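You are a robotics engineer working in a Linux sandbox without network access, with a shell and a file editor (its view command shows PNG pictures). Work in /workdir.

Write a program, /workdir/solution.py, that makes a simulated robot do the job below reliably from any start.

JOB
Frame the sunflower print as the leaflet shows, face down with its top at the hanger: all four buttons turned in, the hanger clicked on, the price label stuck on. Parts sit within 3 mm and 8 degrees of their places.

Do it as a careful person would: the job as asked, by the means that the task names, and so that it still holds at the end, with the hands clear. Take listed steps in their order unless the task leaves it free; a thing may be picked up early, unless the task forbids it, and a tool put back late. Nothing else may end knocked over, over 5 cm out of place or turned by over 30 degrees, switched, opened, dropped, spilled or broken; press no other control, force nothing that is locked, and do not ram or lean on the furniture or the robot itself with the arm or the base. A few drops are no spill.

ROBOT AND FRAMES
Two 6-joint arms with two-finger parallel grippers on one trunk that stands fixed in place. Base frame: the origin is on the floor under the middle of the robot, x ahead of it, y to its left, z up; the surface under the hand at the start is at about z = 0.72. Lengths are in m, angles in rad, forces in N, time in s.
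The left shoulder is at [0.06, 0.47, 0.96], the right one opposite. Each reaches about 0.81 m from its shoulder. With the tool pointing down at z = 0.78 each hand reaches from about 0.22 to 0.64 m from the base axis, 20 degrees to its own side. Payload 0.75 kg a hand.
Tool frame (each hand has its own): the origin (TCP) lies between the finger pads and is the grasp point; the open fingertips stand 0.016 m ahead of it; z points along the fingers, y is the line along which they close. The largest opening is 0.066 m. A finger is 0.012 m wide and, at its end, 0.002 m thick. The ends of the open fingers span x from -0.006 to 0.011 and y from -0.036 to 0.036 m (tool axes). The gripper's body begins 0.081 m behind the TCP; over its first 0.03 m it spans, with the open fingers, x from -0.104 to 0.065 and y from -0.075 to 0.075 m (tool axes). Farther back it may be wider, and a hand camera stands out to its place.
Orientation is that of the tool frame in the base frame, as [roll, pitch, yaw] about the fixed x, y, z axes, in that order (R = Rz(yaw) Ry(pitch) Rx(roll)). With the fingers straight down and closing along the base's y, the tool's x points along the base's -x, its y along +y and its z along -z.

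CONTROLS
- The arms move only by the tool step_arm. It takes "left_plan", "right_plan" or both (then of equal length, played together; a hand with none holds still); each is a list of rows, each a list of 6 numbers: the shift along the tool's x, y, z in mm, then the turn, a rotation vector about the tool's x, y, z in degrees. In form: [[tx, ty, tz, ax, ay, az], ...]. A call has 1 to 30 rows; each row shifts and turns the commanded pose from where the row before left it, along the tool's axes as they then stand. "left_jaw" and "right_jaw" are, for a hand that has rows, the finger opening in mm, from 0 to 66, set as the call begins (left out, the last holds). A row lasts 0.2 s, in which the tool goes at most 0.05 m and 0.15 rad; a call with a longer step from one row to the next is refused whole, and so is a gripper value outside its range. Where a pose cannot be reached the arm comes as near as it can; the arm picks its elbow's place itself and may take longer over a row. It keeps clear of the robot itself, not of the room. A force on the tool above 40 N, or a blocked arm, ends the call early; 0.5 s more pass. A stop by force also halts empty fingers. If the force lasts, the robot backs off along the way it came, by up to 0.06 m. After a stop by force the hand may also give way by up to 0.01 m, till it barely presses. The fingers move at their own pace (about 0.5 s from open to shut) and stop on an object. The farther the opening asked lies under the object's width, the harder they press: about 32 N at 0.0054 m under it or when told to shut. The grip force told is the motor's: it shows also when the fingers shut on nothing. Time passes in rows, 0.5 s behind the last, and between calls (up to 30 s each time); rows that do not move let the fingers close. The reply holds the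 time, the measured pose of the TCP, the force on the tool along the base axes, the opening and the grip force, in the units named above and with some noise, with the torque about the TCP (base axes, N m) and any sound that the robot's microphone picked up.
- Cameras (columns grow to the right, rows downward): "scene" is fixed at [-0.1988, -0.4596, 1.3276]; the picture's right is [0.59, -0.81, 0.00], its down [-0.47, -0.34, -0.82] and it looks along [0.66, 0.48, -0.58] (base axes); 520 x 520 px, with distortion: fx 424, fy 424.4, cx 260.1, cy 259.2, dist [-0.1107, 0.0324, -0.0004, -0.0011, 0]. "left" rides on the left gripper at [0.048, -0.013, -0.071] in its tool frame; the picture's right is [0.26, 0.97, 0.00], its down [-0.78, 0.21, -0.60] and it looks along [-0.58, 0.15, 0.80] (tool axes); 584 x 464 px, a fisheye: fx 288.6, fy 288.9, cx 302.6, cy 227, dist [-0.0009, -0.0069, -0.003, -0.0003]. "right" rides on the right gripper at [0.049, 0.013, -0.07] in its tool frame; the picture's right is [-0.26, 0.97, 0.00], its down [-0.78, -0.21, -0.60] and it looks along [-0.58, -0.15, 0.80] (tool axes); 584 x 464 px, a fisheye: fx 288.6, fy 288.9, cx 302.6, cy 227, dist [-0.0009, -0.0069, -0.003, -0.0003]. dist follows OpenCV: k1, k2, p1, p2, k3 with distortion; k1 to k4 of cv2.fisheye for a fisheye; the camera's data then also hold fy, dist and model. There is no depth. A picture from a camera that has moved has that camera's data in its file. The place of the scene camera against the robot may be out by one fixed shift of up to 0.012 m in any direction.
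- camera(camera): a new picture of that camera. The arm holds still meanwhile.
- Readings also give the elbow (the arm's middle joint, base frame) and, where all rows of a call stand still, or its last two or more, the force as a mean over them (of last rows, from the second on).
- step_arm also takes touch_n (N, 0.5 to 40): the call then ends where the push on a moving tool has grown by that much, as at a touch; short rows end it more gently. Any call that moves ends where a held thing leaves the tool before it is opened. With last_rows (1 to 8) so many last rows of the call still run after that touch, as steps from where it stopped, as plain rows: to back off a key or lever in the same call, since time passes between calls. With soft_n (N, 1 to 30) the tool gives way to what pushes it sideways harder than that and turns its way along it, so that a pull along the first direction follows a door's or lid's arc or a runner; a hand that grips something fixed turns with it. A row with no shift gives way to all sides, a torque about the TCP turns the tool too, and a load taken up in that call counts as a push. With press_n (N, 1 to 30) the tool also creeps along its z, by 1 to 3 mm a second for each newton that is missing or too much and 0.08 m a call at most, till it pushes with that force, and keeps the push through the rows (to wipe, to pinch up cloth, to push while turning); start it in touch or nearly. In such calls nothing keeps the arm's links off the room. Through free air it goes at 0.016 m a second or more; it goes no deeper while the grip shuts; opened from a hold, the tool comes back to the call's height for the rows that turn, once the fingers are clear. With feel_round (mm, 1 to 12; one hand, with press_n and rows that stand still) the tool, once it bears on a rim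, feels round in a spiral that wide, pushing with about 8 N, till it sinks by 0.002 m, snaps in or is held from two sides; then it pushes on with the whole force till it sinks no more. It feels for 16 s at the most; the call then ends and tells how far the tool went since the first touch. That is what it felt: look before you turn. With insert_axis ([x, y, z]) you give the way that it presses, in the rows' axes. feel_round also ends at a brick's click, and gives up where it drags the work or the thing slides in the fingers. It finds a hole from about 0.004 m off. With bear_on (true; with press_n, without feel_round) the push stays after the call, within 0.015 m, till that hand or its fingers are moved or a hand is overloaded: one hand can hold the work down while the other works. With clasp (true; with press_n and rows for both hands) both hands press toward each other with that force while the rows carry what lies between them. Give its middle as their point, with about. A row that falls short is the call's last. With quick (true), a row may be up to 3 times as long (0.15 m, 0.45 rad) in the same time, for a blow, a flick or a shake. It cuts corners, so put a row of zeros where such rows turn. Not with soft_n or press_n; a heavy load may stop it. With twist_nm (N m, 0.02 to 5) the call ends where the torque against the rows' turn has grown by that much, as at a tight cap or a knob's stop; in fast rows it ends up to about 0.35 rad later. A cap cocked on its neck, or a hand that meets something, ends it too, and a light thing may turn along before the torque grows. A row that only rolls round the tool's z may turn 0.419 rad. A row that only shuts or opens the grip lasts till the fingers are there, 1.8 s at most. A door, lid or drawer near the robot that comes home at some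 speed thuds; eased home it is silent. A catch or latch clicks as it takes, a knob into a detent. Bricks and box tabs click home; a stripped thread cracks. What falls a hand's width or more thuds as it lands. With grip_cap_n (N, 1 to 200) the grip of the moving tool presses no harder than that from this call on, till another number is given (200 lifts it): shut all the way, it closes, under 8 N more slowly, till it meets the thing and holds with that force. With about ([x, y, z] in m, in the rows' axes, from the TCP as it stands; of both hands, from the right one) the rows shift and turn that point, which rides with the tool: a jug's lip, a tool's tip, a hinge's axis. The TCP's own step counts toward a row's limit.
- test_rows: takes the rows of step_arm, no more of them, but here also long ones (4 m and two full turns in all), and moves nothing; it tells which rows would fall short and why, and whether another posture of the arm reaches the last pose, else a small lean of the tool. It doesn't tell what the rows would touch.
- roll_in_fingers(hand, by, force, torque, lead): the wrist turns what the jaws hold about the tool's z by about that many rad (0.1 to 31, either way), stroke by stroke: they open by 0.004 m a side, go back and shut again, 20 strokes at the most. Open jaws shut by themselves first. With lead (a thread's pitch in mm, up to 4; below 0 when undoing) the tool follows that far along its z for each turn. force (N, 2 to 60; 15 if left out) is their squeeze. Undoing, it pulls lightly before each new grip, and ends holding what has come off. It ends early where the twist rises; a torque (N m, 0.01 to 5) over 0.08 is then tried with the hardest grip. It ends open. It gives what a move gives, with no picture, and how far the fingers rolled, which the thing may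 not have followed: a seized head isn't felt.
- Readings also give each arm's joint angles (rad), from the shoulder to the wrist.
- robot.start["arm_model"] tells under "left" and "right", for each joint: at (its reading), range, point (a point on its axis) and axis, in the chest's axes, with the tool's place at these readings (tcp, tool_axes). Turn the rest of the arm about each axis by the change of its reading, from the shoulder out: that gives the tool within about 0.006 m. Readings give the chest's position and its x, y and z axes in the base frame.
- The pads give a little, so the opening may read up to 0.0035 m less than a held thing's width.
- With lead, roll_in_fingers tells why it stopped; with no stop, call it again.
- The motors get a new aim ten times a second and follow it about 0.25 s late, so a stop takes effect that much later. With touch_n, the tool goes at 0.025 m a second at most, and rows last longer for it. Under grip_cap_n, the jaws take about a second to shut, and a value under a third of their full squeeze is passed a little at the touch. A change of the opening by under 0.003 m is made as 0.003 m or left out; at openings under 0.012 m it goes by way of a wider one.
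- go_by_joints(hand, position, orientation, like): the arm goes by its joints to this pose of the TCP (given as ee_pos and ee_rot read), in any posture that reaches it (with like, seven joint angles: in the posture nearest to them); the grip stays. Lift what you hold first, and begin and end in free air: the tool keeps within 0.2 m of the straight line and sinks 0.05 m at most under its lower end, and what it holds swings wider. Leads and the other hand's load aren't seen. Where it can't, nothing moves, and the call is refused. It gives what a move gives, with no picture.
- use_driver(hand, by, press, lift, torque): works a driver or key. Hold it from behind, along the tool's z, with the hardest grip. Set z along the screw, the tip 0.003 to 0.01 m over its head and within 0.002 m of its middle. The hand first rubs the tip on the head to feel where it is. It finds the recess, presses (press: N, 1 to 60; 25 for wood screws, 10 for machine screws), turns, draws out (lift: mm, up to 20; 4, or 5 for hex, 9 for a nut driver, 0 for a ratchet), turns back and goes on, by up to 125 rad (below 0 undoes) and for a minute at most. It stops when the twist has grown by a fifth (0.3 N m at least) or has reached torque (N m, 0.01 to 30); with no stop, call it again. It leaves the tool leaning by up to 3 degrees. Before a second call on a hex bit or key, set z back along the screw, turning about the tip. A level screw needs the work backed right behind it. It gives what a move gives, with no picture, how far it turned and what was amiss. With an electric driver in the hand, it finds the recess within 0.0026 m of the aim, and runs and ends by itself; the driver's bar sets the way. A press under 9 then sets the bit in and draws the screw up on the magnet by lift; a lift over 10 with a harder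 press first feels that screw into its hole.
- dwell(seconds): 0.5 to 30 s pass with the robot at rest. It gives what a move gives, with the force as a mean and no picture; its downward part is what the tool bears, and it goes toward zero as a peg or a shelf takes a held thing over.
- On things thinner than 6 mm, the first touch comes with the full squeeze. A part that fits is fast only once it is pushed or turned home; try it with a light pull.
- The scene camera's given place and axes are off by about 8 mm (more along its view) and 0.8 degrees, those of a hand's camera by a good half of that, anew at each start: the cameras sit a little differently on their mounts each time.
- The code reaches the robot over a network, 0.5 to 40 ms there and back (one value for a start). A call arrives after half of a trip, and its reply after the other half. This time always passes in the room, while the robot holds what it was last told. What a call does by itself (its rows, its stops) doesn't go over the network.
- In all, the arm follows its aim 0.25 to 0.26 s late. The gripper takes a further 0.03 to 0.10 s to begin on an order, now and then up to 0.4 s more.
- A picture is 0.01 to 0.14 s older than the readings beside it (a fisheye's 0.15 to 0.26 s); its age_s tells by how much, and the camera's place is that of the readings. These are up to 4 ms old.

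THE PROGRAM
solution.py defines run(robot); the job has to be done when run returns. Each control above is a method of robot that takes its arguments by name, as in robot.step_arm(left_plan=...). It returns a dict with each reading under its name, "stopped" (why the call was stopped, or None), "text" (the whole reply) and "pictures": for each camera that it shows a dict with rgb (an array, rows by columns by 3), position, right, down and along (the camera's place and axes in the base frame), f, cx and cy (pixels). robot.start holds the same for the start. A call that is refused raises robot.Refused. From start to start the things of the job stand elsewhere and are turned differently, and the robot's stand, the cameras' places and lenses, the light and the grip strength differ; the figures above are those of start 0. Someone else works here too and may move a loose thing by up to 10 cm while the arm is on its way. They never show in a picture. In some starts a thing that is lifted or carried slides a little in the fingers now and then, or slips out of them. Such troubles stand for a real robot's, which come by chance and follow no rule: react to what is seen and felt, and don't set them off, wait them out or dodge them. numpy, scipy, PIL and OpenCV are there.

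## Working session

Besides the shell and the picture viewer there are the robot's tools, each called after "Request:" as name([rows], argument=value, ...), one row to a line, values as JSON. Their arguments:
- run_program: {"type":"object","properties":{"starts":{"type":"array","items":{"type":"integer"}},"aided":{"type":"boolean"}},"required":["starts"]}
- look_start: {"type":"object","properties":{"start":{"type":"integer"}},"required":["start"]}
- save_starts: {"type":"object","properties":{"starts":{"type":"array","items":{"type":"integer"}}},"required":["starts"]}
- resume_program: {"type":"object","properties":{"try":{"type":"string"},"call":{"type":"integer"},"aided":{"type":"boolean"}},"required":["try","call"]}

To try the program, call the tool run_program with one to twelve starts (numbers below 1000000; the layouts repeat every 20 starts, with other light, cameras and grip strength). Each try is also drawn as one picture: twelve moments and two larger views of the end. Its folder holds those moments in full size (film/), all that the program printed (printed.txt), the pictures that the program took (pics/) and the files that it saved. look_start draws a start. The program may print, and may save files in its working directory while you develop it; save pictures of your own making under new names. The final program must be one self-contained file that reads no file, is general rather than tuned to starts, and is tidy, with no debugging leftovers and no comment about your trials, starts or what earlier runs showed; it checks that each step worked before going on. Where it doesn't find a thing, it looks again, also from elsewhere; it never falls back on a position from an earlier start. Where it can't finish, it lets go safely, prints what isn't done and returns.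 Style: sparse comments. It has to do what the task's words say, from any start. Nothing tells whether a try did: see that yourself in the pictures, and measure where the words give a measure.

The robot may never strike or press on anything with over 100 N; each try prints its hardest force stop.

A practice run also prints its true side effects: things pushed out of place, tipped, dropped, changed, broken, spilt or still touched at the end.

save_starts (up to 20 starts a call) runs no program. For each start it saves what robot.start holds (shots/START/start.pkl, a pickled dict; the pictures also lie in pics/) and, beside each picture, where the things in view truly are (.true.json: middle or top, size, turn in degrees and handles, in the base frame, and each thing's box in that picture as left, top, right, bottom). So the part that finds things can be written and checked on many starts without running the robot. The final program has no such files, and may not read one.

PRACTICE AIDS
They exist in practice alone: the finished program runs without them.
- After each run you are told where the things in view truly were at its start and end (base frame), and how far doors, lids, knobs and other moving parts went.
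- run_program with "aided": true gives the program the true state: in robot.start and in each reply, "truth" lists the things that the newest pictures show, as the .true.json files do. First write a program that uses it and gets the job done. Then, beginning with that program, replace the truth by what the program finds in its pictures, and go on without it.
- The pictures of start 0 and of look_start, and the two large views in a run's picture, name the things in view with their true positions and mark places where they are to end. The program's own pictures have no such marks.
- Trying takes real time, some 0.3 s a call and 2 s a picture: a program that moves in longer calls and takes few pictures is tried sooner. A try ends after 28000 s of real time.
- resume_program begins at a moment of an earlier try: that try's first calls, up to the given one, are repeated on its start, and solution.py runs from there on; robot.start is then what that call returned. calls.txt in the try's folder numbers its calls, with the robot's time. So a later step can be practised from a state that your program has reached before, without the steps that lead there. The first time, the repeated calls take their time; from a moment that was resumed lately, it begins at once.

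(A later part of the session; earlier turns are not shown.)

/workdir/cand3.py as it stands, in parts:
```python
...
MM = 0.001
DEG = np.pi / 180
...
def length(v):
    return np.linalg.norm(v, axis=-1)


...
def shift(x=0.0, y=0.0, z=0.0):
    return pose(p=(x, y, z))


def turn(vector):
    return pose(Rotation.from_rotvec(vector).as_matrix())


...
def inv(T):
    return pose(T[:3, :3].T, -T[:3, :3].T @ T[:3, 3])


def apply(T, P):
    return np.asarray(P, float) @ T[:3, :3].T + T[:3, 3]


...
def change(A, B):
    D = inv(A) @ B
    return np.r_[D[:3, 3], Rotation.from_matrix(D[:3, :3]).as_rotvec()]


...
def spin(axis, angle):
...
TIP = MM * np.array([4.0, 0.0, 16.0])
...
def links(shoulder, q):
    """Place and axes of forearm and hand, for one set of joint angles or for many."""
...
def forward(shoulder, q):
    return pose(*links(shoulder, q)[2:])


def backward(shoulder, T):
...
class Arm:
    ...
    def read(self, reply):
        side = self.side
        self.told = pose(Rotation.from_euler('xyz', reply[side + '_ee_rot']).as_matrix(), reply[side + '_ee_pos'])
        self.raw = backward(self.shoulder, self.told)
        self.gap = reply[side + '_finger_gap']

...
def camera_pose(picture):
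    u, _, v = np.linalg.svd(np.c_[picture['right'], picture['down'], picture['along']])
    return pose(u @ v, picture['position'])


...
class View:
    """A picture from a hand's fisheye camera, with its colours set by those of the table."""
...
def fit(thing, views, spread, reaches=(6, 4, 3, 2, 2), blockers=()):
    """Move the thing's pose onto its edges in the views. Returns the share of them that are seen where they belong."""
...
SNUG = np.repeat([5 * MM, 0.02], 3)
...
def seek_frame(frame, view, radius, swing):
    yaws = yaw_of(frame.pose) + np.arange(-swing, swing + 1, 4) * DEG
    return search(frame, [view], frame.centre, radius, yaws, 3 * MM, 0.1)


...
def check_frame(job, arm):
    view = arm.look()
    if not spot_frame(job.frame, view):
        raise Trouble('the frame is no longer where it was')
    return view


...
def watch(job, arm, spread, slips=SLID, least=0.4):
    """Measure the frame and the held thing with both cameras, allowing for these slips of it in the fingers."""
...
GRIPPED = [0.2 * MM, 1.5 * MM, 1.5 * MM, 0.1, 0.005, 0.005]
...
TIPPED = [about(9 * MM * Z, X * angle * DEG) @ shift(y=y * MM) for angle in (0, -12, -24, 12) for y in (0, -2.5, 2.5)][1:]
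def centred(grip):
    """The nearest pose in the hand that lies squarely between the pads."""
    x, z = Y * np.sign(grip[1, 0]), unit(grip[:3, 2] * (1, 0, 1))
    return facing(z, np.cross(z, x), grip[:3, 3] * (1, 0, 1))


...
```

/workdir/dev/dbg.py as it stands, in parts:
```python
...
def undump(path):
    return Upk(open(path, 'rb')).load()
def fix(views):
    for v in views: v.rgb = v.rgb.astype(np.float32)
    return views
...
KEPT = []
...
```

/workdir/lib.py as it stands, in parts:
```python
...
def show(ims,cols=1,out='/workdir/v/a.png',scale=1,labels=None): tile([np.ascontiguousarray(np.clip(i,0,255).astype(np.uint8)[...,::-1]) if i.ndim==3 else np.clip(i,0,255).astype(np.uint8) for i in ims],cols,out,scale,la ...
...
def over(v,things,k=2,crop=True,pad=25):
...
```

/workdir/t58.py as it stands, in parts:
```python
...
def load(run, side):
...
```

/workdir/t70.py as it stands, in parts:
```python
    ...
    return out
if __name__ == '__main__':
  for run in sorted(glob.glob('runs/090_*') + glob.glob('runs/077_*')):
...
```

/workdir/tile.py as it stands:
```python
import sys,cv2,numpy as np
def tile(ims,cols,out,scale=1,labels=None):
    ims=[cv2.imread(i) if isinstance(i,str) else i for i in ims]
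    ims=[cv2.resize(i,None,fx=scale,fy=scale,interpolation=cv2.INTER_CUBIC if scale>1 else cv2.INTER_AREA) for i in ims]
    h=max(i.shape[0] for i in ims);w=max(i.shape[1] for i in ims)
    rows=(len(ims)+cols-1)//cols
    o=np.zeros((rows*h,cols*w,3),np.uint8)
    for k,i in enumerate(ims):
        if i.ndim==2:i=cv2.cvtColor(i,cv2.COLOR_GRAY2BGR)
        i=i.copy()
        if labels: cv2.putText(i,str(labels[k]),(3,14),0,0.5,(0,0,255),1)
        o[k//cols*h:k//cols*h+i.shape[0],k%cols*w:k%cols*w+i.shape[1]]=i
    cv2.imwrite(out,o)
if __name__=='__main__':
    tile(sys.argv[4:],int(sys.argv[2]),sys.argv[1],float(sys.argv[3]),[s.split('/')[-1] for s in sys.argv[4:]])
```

View /workdir/v/a.png

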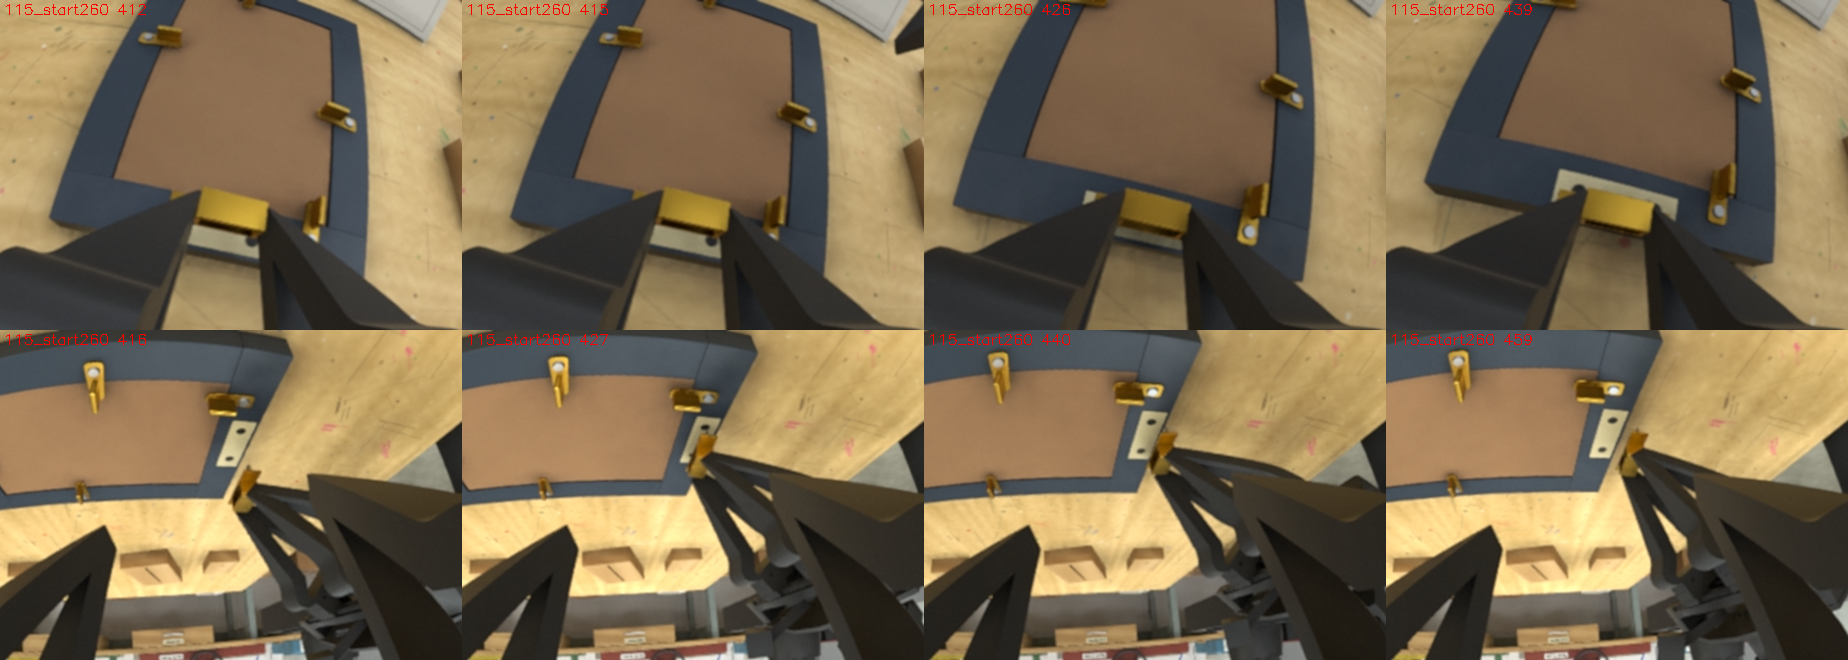

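```bash
cd /workdir && grep -n -B12 -A6 "slide(job" src/f_sheets.py | cut -c1-170; grep -n "PULSE_\w*, \|^PULSE\|^STIFF" src/b_arm.py; ./build.sh full
```

```text
292-        view = arm.look()
293-        score, found = search(holder, [view], holder.centre, 0.035, yaws, 1.5 * MM)
294-        way = change(found, holder.home)
295-        note('holder', score, found[:2, 3], yaw_of(found) / DEG, 'way', way[:2] / MM, way[5] / DEG)
296-        trh(sheet)
297-        keep(view, [])
298-        if score < 0.3:
299-            raise Trouble('the %s was not found' % holder.name)
300-        holder.pose = found
301-        if length(way[:2]) < 0.036 and abs(way[5]) < 20 * DEG:
302-            return
303-        spots = [(shift(0, y * MM, z * MM), merit) for y, z, merit in ((-42, 19, 1), (16, 22, 0.6), (-18, 22, 0.4))]
304:        slide(job, holder, spots, holder.home @ shift(y=-0.014))
305-    raise Trouble('the %s did not slide back' % holder.name)
9:PULSE_GAIN = np.array([0.4, 0.8, 0.5, 0.35, 0.35, 0.35])
10:PULSE_FLOOR = np.array([1.2, 1.3, 1.5, 0.4, 0.4, 0.4])
11:STIFFNESS = np.array([200.0, 200.0, 250.0, 45.0, 60.0, 10.0])
243:            self.floor[way] = np.clip(self.floor[way] + np.clip(0.5 * short / PULSE_GAIN, -0.004, 0.004), -0.012, 0.012)
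```

Request:
run_program(starts=[260], aided=true)

```text
start 260: the program ran to its end; ended at 1101 s after 547 calls; force stops 0; side effects: none; picture: runs/116_start260/film.png
truly, at the start (base frame, m): picture frame middle [0.453, -0.057, 0.728], turned -94.0 degrees; glass pane middle [0.439, 0.305, 0.802], turned -77.0 degrees; window mat middle [0.488, -0.243, 0.802], turned -73.0 degrees; sunflower print middle [0.637, 0.324, 0.802], turned -94.0 degrees; backing board middle [0.593, -0.299, 0.802], turned -93.0 degrees; price label middle [0.278, -0.319, 0.795], turned -69.0 degrees; picture hanger middle [0.364, 0.143, 0.725], turned 173.0 degrees; label feeder middle [0.32, -0.303, 0.757], turned -69.0 degrees; sheet holder middle [0.486, -0.244, 0.731], turned -73.0 degrees; left turn button middle [0.459, 0.003, 0.741], turned to 0.0 degrees (shut 0.0, open 90.0); top turn button middle [0.364, -0.103, 0.741], turned to 0.0 degrees (shut 0.0, open 90.0); right turn button middle [0.447, -0.117, 0.741], turned to 0.0 degrees (shut 0.0, open 90.0); sheet holder middle [0.593, -0.299, 0.731], turned -93.0 degrees; hanger block middle [0.34, 0.29, 0.729], turned -90.0 degrees; bottom turn button middle [0.539, -0.043, 0.741], turned to 0.0 degrees (shut 0.0, open 90.0); sheet holder middle [0.44, 0.305, 0.731], turned -77.0 degrees
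truly, at the end (base frame, m): picture frame middle [0.485, -0.007, 0.728], turned -90.0 degrees; sunflower print middle [0.484, -0.007, 0.731], turned -90.0 degrees; backing board middle [0.486, -0.006, 0.733], turned -90.0 degrees; price label middle [0.486, -0.008, 0.735], turned -90.0 degrees; picture hanger middle [0.393, -0.008, 0.738], turned 90.0 degrees; label feeder middle [0.32, -0.303, 0.757], turned -69.0 degrees; hanger block middle [0.34, 0.29, 0.729], turned -90.0 degrees; sheet holder middle [0.44, 0.306, 0.731], turned -77.0 degrees; sheet holder middle [0.485, -0.244, 0.731], turned -74.0 degrees; sheet holder middle [0.595, -0.298, 0.731], turned -91.0 degrees; sheet holder middle [0.638, 0.324, 0.731], turned -94.0 degrees; top turn button middle [0.409, -0.05, 0.741], turned to 90.0 degrees (shut 0.0, open 90.0); right turn button middle [0.473, -0.058, 0.741], turned to 90.0 degrees (shut 0.0, open 90.0)
truly, parts that move: left turn button turns from 0 (shut) to 90 (open) degrees: 0 at the start, 0 to 90 on the way, 90 at the end; top turn button turns from 0 (shut) to 90 (open) degrees: 0 at the start, 0 to 90 on the way, 90 at the end; right turn button turns from 0 (shut) to 90 (open) degrees: 0 at the start, 0 to 90 on the way, 90 at the end; bottom turn button turns from 0 (shut) to 90 (open) degrees: 0 at the start, 0 to 90 on the way, 90 at the end
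The print is framed.
```

```bash
cd /workdir && sed -n '/dumped step17/,/dumped step19/p' runs/116_start260/notes.txt | grep -v "truth\|moved" | cut -c1-190; cat devlib.py; cat kept.py; sed -n '/^class Frame/,/^class /p' src/d_things.py
```

```text
[308 685s] dumped step17
[308 685s] best frame 0.473
[311 695s] frame 0.942 [0.43, 0.43] [428.2058   1.6659 720.7097] -81.451
[315 699s] settle 1.101
[319 710s] frame 0.916 [0.98, 0.98] [483.0377  -4.7783 719.2902] -89.724
[323 725s] glints [[354.0, 148.0]] [0.14]
[325 728s] hanger 0.500 [0.92, 0.75] [0.3647 0.1433 0.7228] 172.992
[328 738s] hanger 0.921 [0.72, 0.56] [0.3635 0.1392 0.7243] 173.566
[335 746s] settle 0.449
[337 748s] settle 0.323
[338 749s] gap 21.100
[339 751s] dumped hanger_taken
[342 763s] frame 0.945 [0.52, 0.52] [484.2214  -6.4997 720.4343] -89.748
[346 772s] watch [0.84 0.96] [ -0.    1.    2.2 -30.    1.1  -1.4] at [ -1.6 -91.9  47.8] frame [484.4  -6.3 720.2] -89.754
[346 772s]   true in frame picture hanger [ -2. -92.  50.] 180.000 3 [0.761, 0.779] [0.485, -0.007, 0.728] -90.000
[346 772s] slipped [ -0.8  -0.    2.6   0.  -28.6  -0. ]
[352 780s] settle 0.488
[354 780s] watch [0.84 0.97] [ -0.   -0.1  -0.1 -26.4   0.7  -1. ] at [  0.  -91.   28.2] frame [484.3  -6.7 720.3] -89.940
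[354 780s]   true in frame picture hanger [ -0. -91.  30.] 180.000 2 [0.741, 0.759] [0.485, -0.007, 0.728] -90.000
[354 780s] slipped [ -0.6  -0.    2.6   0.  -55.   -0. ]
[364 792s] settle 2.052
[366 792s] watch [0.85 0.98] [ -0.   -0.1   0.5 -51.8   0.3  -1.6] at [ -0.8 -91.9  23. ] frame [484.3  -6.3 720.3] -89.798
[366 792s]   true in frame picture hanger [ -1. -92.  24.] 180.000 0 [0.736, 0.753] [0.485, -0.007, 0.728] -90.000
[366 792s] slipped [  -0.8   -0.     3.1    0.  -106.8   -0. ]
[371 798s] settle 2.230
[376 803s] settle 4.990
[378 803s] watch [0.85 0.97] [ -0.    0.2   1.  -17.1  -0.5   0. ] at [  0.4 -94.1  23.8] frame [486.1  -7.3 720.3] -89.577
[378 803s]   true in frame picture hanger [ -0. -94.  25.] 180.000 2 [0.736, 0.754] [0.487, -0.008, 0.728] -90.000
[378 803s] slipped [  -1.3   -0.     4.     0.  -123.9   -0. ]
[378 803s] to seat [ -0.4   2.5   7.6 -21.6   0.3  -9.7]
[383 810s] settle 0.301
[385 810s] watch [0.85 0.98] [-0.1  0.1  0.2 11.8 -0.9 -0.6] at [  0.4 -92.   28.1] frame [486.3  -7.4 720.8] -89.596
[385 810s]   true in frame picture hanger [ -0. -92.  29.] 180.000 4 [0.74, 0.759] [0.487, -0.008, 0.728] -90.000
[385 810s] slipped [  -1.4   -0.     4.1    0.  -112.2   -0. ]
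[395 821s] settle 1.238
[397 821s] watch [0.85 0.99] [-0.1 -0.2 -0.4 -8.1 -0.4 -0.7] at [  1.8 -90.1  26.2] frame [484.7  -6.6 718.4] -89.585
[397 821s]   true in frame picture hanger [  1. -92.  26.] 180.000 3 [0.737, 0.755] [0.487, -0.008, 0.728] -90.000
[397 821s] slipped [  -1.2   -0.     3.7    0.  -120.2   -0. ]
[402 828s] settle 0.898
[407 832s] settle 1.394
[409 832s] watch [0.85 1.  ] [-0.1 -0.1  0.3 -9.1 -0.9 -0.7] at [ -0.3 -91.4  18.2] frame [485.3  -7.4 720.4] -89.481
[409 832s]   true in frame picture hanger [ -0. -91.  20.] 180.000 2 [0.731, 0.749] [0.486, -0.008, 0.728] -90.000
[409 832s] slipped [  -1.5   -0.     3.9    0.  -129.4   -0. ]
[409 832s] to seat [ 0.3 -0.2  2.  -3.1  5.1  3.1]
[414 839s] placed [0.86 0.94] [-0.2  0.2  1.3 16.8 18.4  3. ]
[414 839s]   true in frame picture hanger [ -0. -92.  20.] 180.000 0 [0.731, 0.748] [0.486, -0.008, 0.728] -90.000
[414 839s] dumped step18
[414 839s] best spot to press 0.446
[418 852s] frame 0.955 [0.42, 0.42] [484.4793  -7.0741 720.1904] -89.616
[423 858s] settle 1.016
[425 862s] SOUND heard: snap
[426 862s] dab [3.5, 3.0, 16.0] [ 0.6276 -1.3836 -2.4959] True
[430 874s]   true in frame picture hanger [ -0. -92.  18.] 180.000 0 [0.73, 0.747] [0.486, -0.008, 0.728] -90.000
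[430 874s] dumped step19
exec(open('/workdir/dev/base.py').read()); exec(open('/workdir/dev/cam.py').read())
from tile import tile
def show(ims,cols=1,out='v/a.png',scale=1,labels=None): tile([np.ascontiguousarray(i[...,::-1]) if i.ndim==3 else i for i in ims],cols,out,scale,labels)
exec(open('/workdir/dev/edge.py').read())
from scipy.optimize import least_squares
def TT(r,n): return pose(Rot.from_euler('xyz',r[n+'_ee_rot']).as_matrix(),r[n+'_ee_pos'])
def draw(im,uv,col=(255,0,0),scale=1):
    for u,v in uv:
        if np.isfinite(u) and abs(u)<5000 and abs(v)<5000: cv2.circle(im,(int(round(((u+.5)*scale-.5)*8)),int(round(((v+.5)*scale-.5)*8))),6,col,-1,cv2.LINE_AA,3)
    return im
from lib import *
import sys
# kept.py run cols scale [indices] [-n no overlay]
a=[x for x in sys.argv[1:] if x[0]!='-' or x[1].isdigit()]
run=last(None if a[0]=='l' else a[0]) if len(a[0])<3 or a[0][0]!='0' else glob.glob('/workdir/runs/%s*'%a[0])[0]
K=undump(run+'/kept.pkl'); print(run,len(K))
idx=[int(x) for x in a[3:]] or range(len(K)); k=float(a[2]); ims=[]
for i in idx:
    v,things,n=K[i]; fix([v])
    things=[t for t in things if hasattr(t,'edges')] if '-n' not in sys.argv else []
    ims.append(over(v,things,k,crop='-c' in sys.argv and bool(things)))
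show(ims,int(a[1]),labels=list(idx))
class Frame(Thing):
    OUTER, REBATE, WINDOW, TOP, LIP = (150.9, 201.0), (103.3, 153.15), (92.0, 141.9), 16.0, 5.7
    least = 300
    PLATE = corners(48.3, 14.25, 16.2, -91.6)

    def __init__(self):
        Thing.__init__(self, 'frame', ring(self.OUTER, self.REBATE, 0, self.TOP)
                       + ring(self.OUTER, self.WINDOW, 0, self.LIP))
        self.bulk = [block(-76, 76, -101, 101, 0, 28)]
        self.filled = []

    @property
    def floor(self):
        """Height of what lies in the rebate."""
        return self.LIP * MM + sum(sheet.thickness for sheet in self.filled)

    def edges(self, eye):
        rims = [(corners(*self.OUTER, self.TOP), 0.2, -1, 0, 1), (corners(*self.OUTER, 0), 0, 1, -2, 0),
                (self.PLATE, 0, -1, 0, -1)]
        rims.append((corners(*self.REBATE, self.TOP), 0.0, -1, -0.2 - 0.1 * len(self.filled), 1))
        if not self.filled:
            rims += [(corners(*self.WINDOW, self.LIP), 0.0, -1, -0.7, 1), (corners(*self.WINDOW, 0), 0, -1, 0, -1)]
        found = []
        for points, above, outer_sign, below, inner_sign in rims:
            P, D = outline(points)
            outward = (unit(eye - P) * np.cross(D, Z)).sum(1)
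            sign = outer_sign * (outward > above) + inner_sign * (outward <= below)
            found.append(np.c_[P, D, sign][sign != 0])
        found = np.concatenate(found)
        return found[:, :3], found[:, 3:6], found[:, 6]

    def tint(self, colours):
        bright, red, blue = colours
        return ramp(bright, 0.68, 0.55) * ramp(blue - red, -0.3, -0.15)

    def marks(self):
        rail = outline(corners(127, 177, self.TOP), 0.008)[0]
        plate = (np.abs(rail[:, 0]) < 0.024) & (rail[:, 1] < 0)
        return pattern([rail[~plate]], [rail[plate], rail[plate], outline(corners(180, 230, self.TOP), 0.016)[0],
                                        outline(corners(66, 116, self.TOP), 0.01)[0]])


class Button(Thing):
```

```bash
cd /workdir && cat lib.py | head -30; cat > t72.py <<'EOF'
from lib import *
L=undump('/workdir/runs/116_start260/lags.pkl')
# find the left-arm plays during the insertion
idx=[i for i,l in enumerate(L) if l[0]=='left']
out=[]
for i in idx:
    s,q0,aims,q1,f=L[i]
    T=forward(np.array([0.06,0.47,0.96]),q1); p=apply(T,TIP)
    if abs(p[0]-0.39)<0.02 and abs(p[1]+0.007)<0.02 and p[2]<0.775: out.append(i)
print(out)
for i in out[-62:-14]:
    s,q0,aims,q1,f=L[i]
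    p=apply(forward(np.array([0.06,0.47,0.96]),q1),TIP)/MM
    print(i,len(aims),'pulse',((aims[0]-q0)/MM).round().astype(int),'rest',((aims[-1]-q0)/MM).round().astype(int),'moved',((q1-q0)/MM).round().astype(int),'tip',p.round(1))
print(L[out[-20]][1])
EOF
python t72.py
```

```text
import glob
for _f in sorted(glob.glob('/workdir/src/[a-z]*.py'))+['/workdir/dev/dbg.py']: exec(compile(open(_f).read(),_f,'exec'))
from tile import tile
def show(ims,cols=1,out='/workdir/v/a.png',scale=1,labels=None): tile([np.ascontiguousarray(np.clip(i,0,255).astype(np.uint8)[...,::-1]) if i.ndim==3 else np.clip(i,0,255).astype(np.uint8) for i in ims],cols,out,scale,labels)
def big(v,k=1): return cv2.resize(np.clip(v.rgb,0,255).astype(np.uint8),None,fx=k,fy=k,interpolation=cv2.INTER_CUBIC)
def draw(im,uv,col=(255,0,0),k=1):
    for u,v in uv:
        if np.isfinite(u) and abs(u)<3000 and abs(v)<3000: cv2.circle(im,(int(round(((u+.5)*k-.5)*8)),int(round(((v+.5)*k-.5)*8))),5,col,-1,cv2.LINE_AA,3)
    return im
def over(v,things,k=2,crop=True,pad=25):
    im=big(v,k); U=[]
    for t,col in zip(things,[(255,0,0),(0,0,255),(0,255,0),(255,0,255),(0,255,255)]*3):
        eye=apply(inv(t.pose),v.pose[:3,3]); P=t.edges(eye)[0]
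        if not len(P): continue
        P=P[~shadowed(P,eye,t.solids)]; uv=v.project(apply(t.pose,P)); U.append(uv); draw(im,uv[v.sees(uv)],col,k)
    if crop:
        U=np.concatenate(U); a=np.maximum((U.min(0)-pad)*k,0).astype(int); b=((U.max(0)+pad)*k).astype(int); im=im[a[1]:b[1],a[0]:b[0]]
    return im
def last(k=None,n=1):
    r=sorted(glob.glob('/workdir/runs/*_start%s'%('*' if k is None else k))); return r[-n]
[50, 110, 111, 217, 235, 237, 238, 239, 240, 241, 242, 243, 244, 245, 246, 247, 248, 249, 250, 251, 252, 253, 254, 255, 256, 257, 258, 259, 260, 261, 262, 263, 264, 265, 266, 267, 268, 269, 270, 271, 272, 273, 274, 275, 276, 277, 278, 279, 280, 281, 282, 283, 284, 285, 286, 287, 288]
50 16 pulse [  4 -11 -27   6   1  -4] rest [ 134  -83  -64 -663 -213  -14] moved [ 132  -60  -59 -661 -211  -12] tip [372.5  12.  753.1]
110 16 pulse [  6 -45  -3   1 -11  -1] rest [ 131  -88  -51 -658 -213  -31] moved [ 130  -71  -39 -640 -217   -9] tip [381.8  12.1 756. ]
111 26 pulse [ -5 -41   0   1  -2  -6] rest [ -59  -50   57    0    7 -103] moved [-11  -8  12  -4   2 -11] tip [375.3  11.5 756.7]
217 22 pulse [  0   0  -8  -1 -14  -5] rest [ 108   76 -169   -5   51  256] moved [ 104  110 -173   -6   58  252] tip [377.5  13.  727.8]
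235 49 pulse [ -8 -28 -17  13  -1  -9] rest [ -712   300  -667  2382   241 -1066] moved [ -709   331  -669  2375   240 -1062] tip [392.5  -4.3 774.7]
237 7 pulse [  3   0 -11   2  -8  -4] rest [  6  11 -20  -1 -27 -12] moved [  5  43 -20  -3 -24 -13] tip [392.5  -6.  754.9]
238 2 pulse [  4 -64  -7   3  -1   1] rest [  1 -32  -2   3  -1   1] moved [ 1 -4 -1 -3  3  0] tip [393.1  -6.1 757.5]
239 2 pulse [ -9   3 -11   3  -1   1] rest [  0 -26  -4   3  -1   1] moved [-2 -1  2  4 -4 -1] tip [392.1  -7.6 757.8]
240 2 pulse [  8   6 -11   3  -1   1] rest [  2 -27  -1   3  -1   1] moved [ 6  0 -1 -2  2  5] tip [395.1  -5.3 757.9]
241 2 pulse [-16   9 -12   3  -1   1] rest [ -4 -26  -2   3  -1   1] moved [-3  0  3 -3 -2  8] tip [392.9  -5.7 756.7]
242 2 pulse [  0  11 -21   3  -1 -34] rest [  0 -27  -5   3  -1 -11] moved [  0   5  -6  -2   1 -10] tip [393.4  -6.5 755.9]
243 2 pulse [ 16   8 -20 -57 -39  58] rest [  7 -29  -5 -17 -14  21] moved [ 12   3  -9 -35 -17  43] tip [395.1  -6.4 751.6]
244 2 pulse [-16 -65  27   3  -1 -29] rest [ -3 -34   5   3  -1 -10] moved [-3  1 -2  1  3 -5] tip [394.   -7.2 751.7]
245 2 pulse [-11 -68  31   3  -1   1] rest [ -1 -34   5   3  -1   1] moved [ 1  0  2 -4 -2  6] tip [393.9  -6.5 750.9]
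246 2 pulse [-17 -70  34  25  -1 -36] rest [ -2 -35   6  10  -1 -11] moved [ -3  -2   8  10  -2 -15] tip [392.6  -6.3 750.8]
247 2 pulse [  1 -69   0   3  -1   1] rest [  1 -33   0   3  -1   1] moved [ 0 -2 -1  1  0  0] tip [393.2  -6.9 752.2]
248 2 pulse [  0 -31  23   3  -1   1] rest [  0 -31   1   3  -1   1] moved [ 0 -1  9  6 -1 -6] tip [392.8  -4.7 750.7]
249 2 pulse [  2 -31 -22 -25  -1  27] rest [  1 -31  -8  -7  -1  10] moved [  4   0  -7 -16   0  15] tip [393.9  -4.6 750.9]
250 2 pulse [-19 -31  -9  21  -1 -17] rest [ -3 -31  -1   9  -1  -5] moved [ -4   1  -3  13  -2 -10] tip [393.5  -7.7 752.4]
251 2 pulse [-12   7  -9 -15  22   1] rest [ -1 -30  -2  -3   7   1] moved [ -2   2   2 -10  10   5] tip [391.6  -5.  750.3]
252 2 pulse [  4   5 -22   3  -1   1] rest [  2 -31  -7   3  -1   1] moved [ 1  3 -5 -2  1  1] tip [392.6  -5.4 750.2]
253 2 pulse [ 37 -75 -31 -54 -58  58] rest [ 15 -38 -11 -17 -21  21] moved [ 16  -6 -28 -36 -16  39] tip [399.4 -11.5 757.2]
254 2 pulse [-11 -68  53 -54 -21  52] rest [ -1 -32  18 -17  -8  19] moved [ -2  -5  18 -21  -6  21] tip [393.7  -7.8 752.1]
255 2 pulse [  4  10  -8 -18  -1   1] rest [  2 -26  -1  -5  -1   1] moved [  1   3  -4 -11   3   7] tip [393.4  -7.1 750.3]
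256 2 pulse [  0   9  17   3  -1 -27] rest [  0 -28   0   3  -1  -9] moved [ -2   1   0   3   3 -12] tip [392.7  -7.1 750.3]
257 2 pulse [  7   7  24   3 -20   1] rest [  3 -30   3   3  -8   1] moved [ 0  0  3  6 -4  0] tip [392.8  -7.5 750.2]
258 2 pulse [  4  20 -11   3  -1   1] rest [  2 -21  -5   3  -1   1] moved [-2  3 -6 -1  5 -1] tip [392.5  -8.3 750.4]
259 2 pulse [ 12  16  28   3 -31   1] rest [  5 -26   5   3 -12   1] moved [  3   0  -6 -11  -5  17] tip [393.  -10.  750.7]
260 2 pulse [  4  19  36  32  -1 -51] rest [  1 -24   7  13  -1 -17] moved [  3   4 -11   0   1   7] tip [395.7 -11.3 751.8]
261 2 pulse [ -9  11  62  33 -26 -56] rest [ -1 -30  20  13  -9 -19] moved [ -1   2   7  15  -7 -11] tip [395.5 -10.9 749.8]
262 2 pulse [ -9 -64  53   3  -1 -40] rest [ -1 -32  15   3  -1 -13] moved [-2 -9 15 -5  2 -6] tip [392.8  -7.9 750.1]
263 4 pulse [  8 -57 -15 -21   6  25] rest [ 10 -39 -16 -41   7  44] moved [ 10 -10 -15 -40   9  43] tip [395.9  -7.7 756.2]
264 2 pulse [-10   2  -7   1  -2   1] rest [ -1 -27  -2   1  -2   1] moved [-1  3 -1 -3  0  4] tip [394.9  -7.9 754.7]
265 2 pulse [ 5 -1 -6  1 -2  1] rest [  1 -30  -1   1  -2   1] moved [ 3  0  1  0 -2  2] tip [396.1  -7.  754.2]
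266 2 pulse [-12 -63  -1   1  -2   1] rest [ -1 -31  -1   1  -2   1] moved [-2 -3  1 -3  0  4] tip [394.8  -8.1 755.4]
267 2 pulse [  3   1  -8   1  -2 -26] rest [  2 -28  -2   1  -2  -8] moved [  1   2  -3  -3   1 -10] tip [395.2  -7.7 754.6]
268 2 pulse [-15   8  35  60 -28 -56] rest [ -3 -23   9  21 -11 -19] moved [ -9  -1  31  38 -18 -38] tip [391.1  -6.3 750. ]
269 2 pulse [ 12  14 -43   1  23   1] rest [  5 -21 -20   1   7   1] moved [  9   4 -11   1   7  -3] tip [396.6  -4.6 751.1]
270 2 pulse [-12  11 -24   1  -2  23] rest [ -3 -26  -9   1  -2   9] moved [-5  4 -2  5  0  5] tip [394.9  -6.4 749.9]
271 2 pulse [  5 -30 -26 -30  -2   1] rest [  2 -30  -8  -9  -2   1] moved [  3  -1  -4 -10  -2  -2] tip [395.7  -6.7 750.2]
272 2 pulse [ -3 -30 -18   1  -2   1] rest [  0 -30  -2   1  -2   1] moved [ 0  1 -3 -3 -2  1] tip [395.8  -7.7 750.2]
273 2 pulse [  0 -64  17   1  -2   1] rest [  0 -32   2   1  -2   1] moved [ 2 -1  2 -4  0  3] tip [396.1  -6.4 750. ]
274 2 pulse [ -9 -62  14  21  -2   1] rest [ -2 -31   0   8  -2   1] moved [-3 -1  2  8 -2 -2] tip [395.1  -8.  750.9]
[-1.2019  0.9185  1.3228  0.9644  0.8583  1.2918]
```

```bash
cd /workdir && cat > t73.py <<'EOF'
from lib import *
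import os
runs=[r for r in sorted(glob.glob('/workdir/runs/*_start*')) if os.path.exists(r+'/lags.pkl') and int(r.split('/')[-1][:3])>=88]
allr={j:[] for j in range(6)}
for r in runs:
    L=undump(r+'/lags.pkl')
    if len(L)<200: continue
    row=[]
    for side in ('left','right'):
      for j in (3,4,5):
        d=[]
        for s,q0,aims,q1,f in L:
            if s==side and len(aims)==2 and np.abs(aims[0]-aims[1]).max()>1e-3:
                diff=(aims[0]-aims[1])[j]   # pulse-step
                # step = rest + sag ; estimate sag from model
                fore,_,hand,tcp=links(np.zeros(3),q0); lever=np.cross(hand[:,2],-Z)
                sag=[0,0,0,10*lever@fore[:,2],6*lever@fore@spin(2,q0[3])[:,1],0][j]*MM
                step=(aims[1]-q0)[j]+sag
                if abs(diff)>4e-3: d.append((step,(q1-q0)[j],diff))
        d=np.array(d); allr[j]+=d.tolist()
        big=d[np.abs(d[:,0])>0.012] if len(d) else d
        row.append('%.2f(%d)'%(np.median(big[:,1]/big[:,0]),len(big)) if len(big) else '-')
    print(r[-12:],*row)
for j in (3,4,5):
    d=np.array(allr[j]); 
    for lo,hi in ((4,8),(8,12),(12,17),(17,30)):
        k=(np.abs(d[:,0])>lo*MM)&(np.abs(d[:,0])<=hi*MM); x=d[k,1]/d[k,0]
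        print(j,lo,hi,k.sum(),np.percentile(x,[10,50,90]).round(2))
EOF
python t73.py
```

```text
091_start205 1.51(3) 1.10(1) 1.25(3) 0.90(1) 0.60(3) 0.36(3)
091_start207 0.98(6) 1.06(1) 0.84(7) 0.35(6) 0.89(3) -0.01(8)
092_start200 0.87(9) 1.09(2) 0.87(12) -0.15(10) 0.73(5) -0.24(9)
092_start201 0.92(3) 0.65(3) 0.78(4) - 0.98(3) 0.61(4)
092_start202 1.13(7) - 0.73(8) 0.40(4) 1.07(3) 0.59(5)
092_start203 1.81(1) - 1.15(1) 0.96(1) 0.80(2) 0.86(4)
092_start204 1.18(6) 0.83(3) 1.11(7) 1.21(1) 0.97(4) 0.53(4)
092_start206 0.82(8) 0.73(6) 0.60(9) 0.73(2) 0.62(6) 0.43(6)
092_start208 0.98(5) 1.00(5) 0.35(14) 0.91(6) 0.58(4) 1.02(9)
092_start209 1.17(4) 0.84(5) 1.10(5) 0.49(1) 1.01(1) 0.78(2)
092_start210 0.95(17) 1.20(7) 1.01(15) 0.19(10) 0.32(3) 0.27(14)
092_start211 1.27(4) - 1.10(2) - 0.97(1) -
105_start243 0.76(5) 1.43(1) 1.41(3) 0.75(4) 1.29(1) 0.64(4)
116_start260 1.18(8) 0.70(3) 1.13(9) 0.90(3) 0.82(7) 0.76(6)
3 4 8 110 [0.52 1.34 2.56]
3 8 12 75 [0.29 1.02 1.51]
3 12 17 65 [0.09 0.88 1.39]
3 17 30 60 [0.13 0.94 1.58]
4 4 8 119 [0.63 1.51 2.39]
4 8 12 88 [0.49 0.93 1.86]
4 12 17 59 [0.36 0.86 1.25]
4 17 30 24 [0.18 0.67 1.19]
5 4 8 132 [0.03 1.2  2.43]
5 8 12 131 [0.15 0.94 1.6 ]
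5 12 17 85 [0.2  0.78 1.53]
5 17 30 82 [-0.    0.73  1.34]
```

```bash
cd /workdir && cat > t74.py <<'EOF'
from lib import *
import json, time
job=undump('/workdir/runs/116_start260/hanger_taken.pkl')[0]
D='/workdir/runs/115_start260/pics/'
def pic(n):
    j=json.load(open(D+n+'.json')); j['rgb']=cv2.imread(D+n+'.png')[...,::-1]; return j
def put(arm,n,gap):
    p=pic(n); arm.told=camera_pose(p)@inv(arm.lens); arm.raw=backward(arm.shoulder,arm.told); arm.gap=gap; arm.look=lambda: View(arm,p)
trl=lambda *a:None
L,R=job.arms
put(L,'412_left',0.021); check_frame(job,L)
_lik=likeliest
def likeliest(fits):
    print('   ', [(np.round(f[0],2).tolist(), (f[1][:2,3]/MM).round(1).tolist()) for f in (fits[0],*fits[12:])]); return _lik(fits)
for a in (415,426,439,451,458,470,483):
    put(L,'%d_left'%a,0.021); put(R,'%d_right'%(a+1),0.066)
    t=time.process_time()
    try: watch(job,L,GRIPPED,TIPPED,0.7); L.load=(job.hanger,centred(L.load[1]))
    except Trouble as e: print(e)
    print(a,'cpu %.1f'%(time.process_time()-t))
show([over(v,th,1.2,crop=False) for v,th,_ in KEPT[5:7]+KEPT[9:11]],2)
EOF
python t74.py
```

```text
frame 0.946 [0.52, 0.52] [480.6261 -12.3758 719.8422] -90.424
watch [0.85 0.96] [ 0.   1.2  2.3 -9.2  0.7  1.7] at [ -1.4 -93.9  46.7] frame [480.7 -11.6 720.3] -90.310Traceback (most recent call last):
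  File "/workdir/t74.py", line 18, in <module>
    try: watch(job,L,GRIPPED,TIPPED,0.7); L.load=(job.hanger,centred(L.load[1]))
         ~~~~~^^^^^^^^^^^^^^^^^^^^^^^^^^
  File "/workdir/src/f_sheets.py", line 144, in watch
    trl(thing.name)
    ~~~^^^^^^^^^^^^
  File "/workdir/dev/dbg.py", line 94, in trl
    if name not in ROBOT[0].truth: return
                   ~~~~~^^^
IndexError: list index out of range
```

View /workdir/v/a.png

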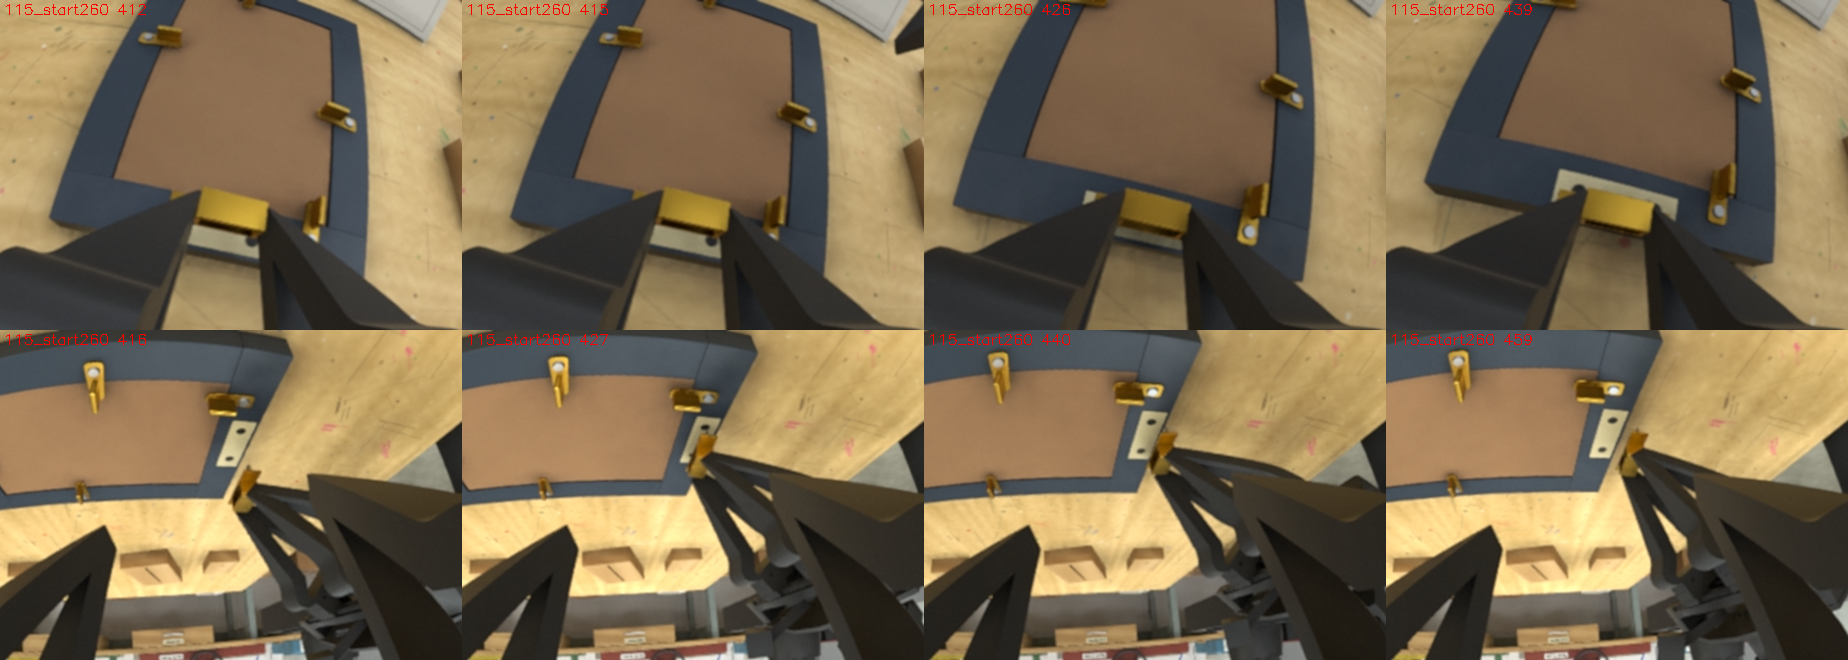

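```bash
cd /workdir && sed -i "1s#.*#exec(open('/workdir/lib.py').read())#" t74.py && python t74.py
```

```text
frame 0.946 [0.52, 0.52] [480.6261 -12.3758 719.8422] -90.424
    [([0.85, 0.96], [480.7, -11.6]), ([0.85, 0.95], [480.7, -11.6])]
watch [0.85 0.96] [ 0.   1.2  2.3 -9.2  0.7  1.7] at [ -1.4 -93.9  46.7] frame [480.7 -11.6 720.3] -90.310
415 cpu 1.9
    [([0.87, 0.91], [479.8, -11.6]), ([0.87, 0.91], [479.8, -11.6])]
watch [0.87 0.91] [-0.  -0.  -1.7 16.9 -1.1  0.2] at [  0.2 -92.   26.2] frame [479.8 -11.6 719.6] -90.579
426 cpu 1.9
    [([0.54, 0.94], [478.7, -14.4]), ([0.64, 0.86], [479.6, -13.4])]
watch [0.54 0.94] [  0.   -0.    1.1 -34.5   0.7   1.1] at [ -2.4 -89.6  25.5] frame [478.7 -14.4 720.5] -90.678
the frame is no longer where it was
439 cpu 2.0
    [([0.56, 0.95], [478.9, -14.6]), ([0.86, 0.93], [491.8, -14.7])]
watch [0.86 0.93] [   0.    -1.     0.7 -101.5   -1.2    2. ] at [  -0.7 -101.7   22.3] frame [491.8 -14.7 720.5] -90.254
451 cpu 2.0
    [([0.88, 0.96], [491.2, -15.0]), ([0.88, 0.97], [491.2, -15.0])]
watch [0.88 0.96] [ 0.   0.2  0.3  7.5 -0.6  2.8] at [  -0.4 -106.3   27.3] frame [491.2 -15.  720.5] -90.540
458 cpu 1.8
    [([0.87, 0.96], [494.1, -13.6]), ([0.87, 0.95], [494.1, -13.6])]
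watch [0.87 0.96] [ 0.  -0.1 -0.3  5.5 -0.6  1.6] at [   0.3 -104.7   22.6] frame [494.1 -13.6 720.1] -90.252
470 cpu 1.8
    [([0.82, 0.94], [499.8, -16.5]), ([0.82, 0.93], [499.8, -16.5])]
watch [0.82 0.94] [  0.   -0.2  -0.5 -51.9   0.1   1.6] at [  -4.  -106.8   16.1] frame [499.8 -16.5 720.5] -90.446
483 cpu 1.9
```

```bash
cd /workdir && nproc && grep -h "\] watch" runs/09[12]_start*/notes.txt runs/105*/notes.txt runs/116*/notes.txt | sed 's/.*watch \[\([0-9.]*\).*/\1/' | sort -n | awk '{a[NR]=$1} END{print NR, a[1],a[2],a[3],a[5],a[10],a[int(NR/10)],a[int(NR/2)]}'; cat > t75.py <<'EOF'
exec(open('/workdir/lib.py').read())
import sys
from multiprocessing import Pool
note=lambda *a:None
keep=lambda *a:None
def variants(frame,view,before):
    frame.pose=before; score,found=seek_frame(frame,view,0.03,20); out={}
    def f(T,reaches=(12,8,5,3,2,1.5),pre=None):
        frame.pose=T
        if pre: fit(frame,[view],pre[0],pre[1])
        return fit(frame,[view],SNUG,reaches),frame.pose
    base=[f(before),f(found)]
    mx=lambda fits:max(fits,key=lambda o:o[0])
    out['old']=mx(base)
    out['wide']=mx(base+[f(found,(40,28,18,12,8,5,3,2,1.5))])
    b=out['old']
    for ax in (Y,X):
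        b=mx([b]+[f(b[1]@shift(*ax*d*MM)) for d in (-14,-7,7,14)])
    out['steps']=b
    return score,out
def one(r):
    K=undump(r+'/kept.pkl'); rng=np.random.default_rng(1); res=[]
    for i,(v,things,n) in enumerate(K):
        if len(things)==1 and isinstance(things[0],Frame):
            fix([v]); fr=things[0]; T=fr.pose
            for k in range(2):
                a=rng.uniform(0,6.3); d=rng.uniform(5,20)*MM*k
                score,out=variants(fr,v,T@shift(d*np.cos(a),d*np.sin(a))@turn(Z*rng.normal()*2*DEG*k))
                res.append((r[-3:],i,k,score,{n:(s,length(change(T,P)[:3])/MM) for n,(s,P) in out.items()}))
    return res
if __name__=='__main__':
    runs=[r for r in sorted(glob.glob('/workdir/runs/092_start*'))][:7]+glob.glob('/workdir/runs/116*')
    res=sum(Pool(4).map(one,runs),[])
    for k in (0,1):
        R=[r for r in res if r[2]==k]
        for n in ('old','wide','steps'):
            acc=[r for r in R if r[3]>=0.55 and r[4][n][0]>=0.3]
            bad=[r for r in acc if r[4][n][1]>2.5]
            print(k,n,len(R),'rejected',len(R)-len(acc),'wrong',len(bad),[(r[0],r[1],round(float(r[4][n][0]),2),round(float(r[4][n][1]),1)) for r in bad][:8])
EOF
OMP_NUM_THREADS=1 OPENBLAS_NUM_THREADS=1 python t75.py
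```

```text
2
321 0.74 0.74 0.74 0.75 0.77 0.82 0.93
0 old 217 rejected 0 wrong 0 []
0 wide 217 rejected 0 wrong 0 []
0 steps 217 rejected 0 wrong 5 [('200', 58, 0.57, 2.7), ('201', 68, 0.59, 3.6), ('203', 58, 0.6, 4.7), ('206', 56, 0.55, 4.4), ('208', 93, 0.6, 23.5)]
1 old 217 rejected 1 wrong 1 [('203', 38, 0.56, 9.0)]
1 wide 217 rejected 0 wrong 0 []
1 steps 217 rejected 0 wrong 5 [('200', 58, 0.57, 2.6), ('201', 68, 0.59, 3.6), ('203', 58, 0.6, 4.7), ('206', 56, 0.55, 4.3), ('208', 93, 0.6, 23.5)]
```

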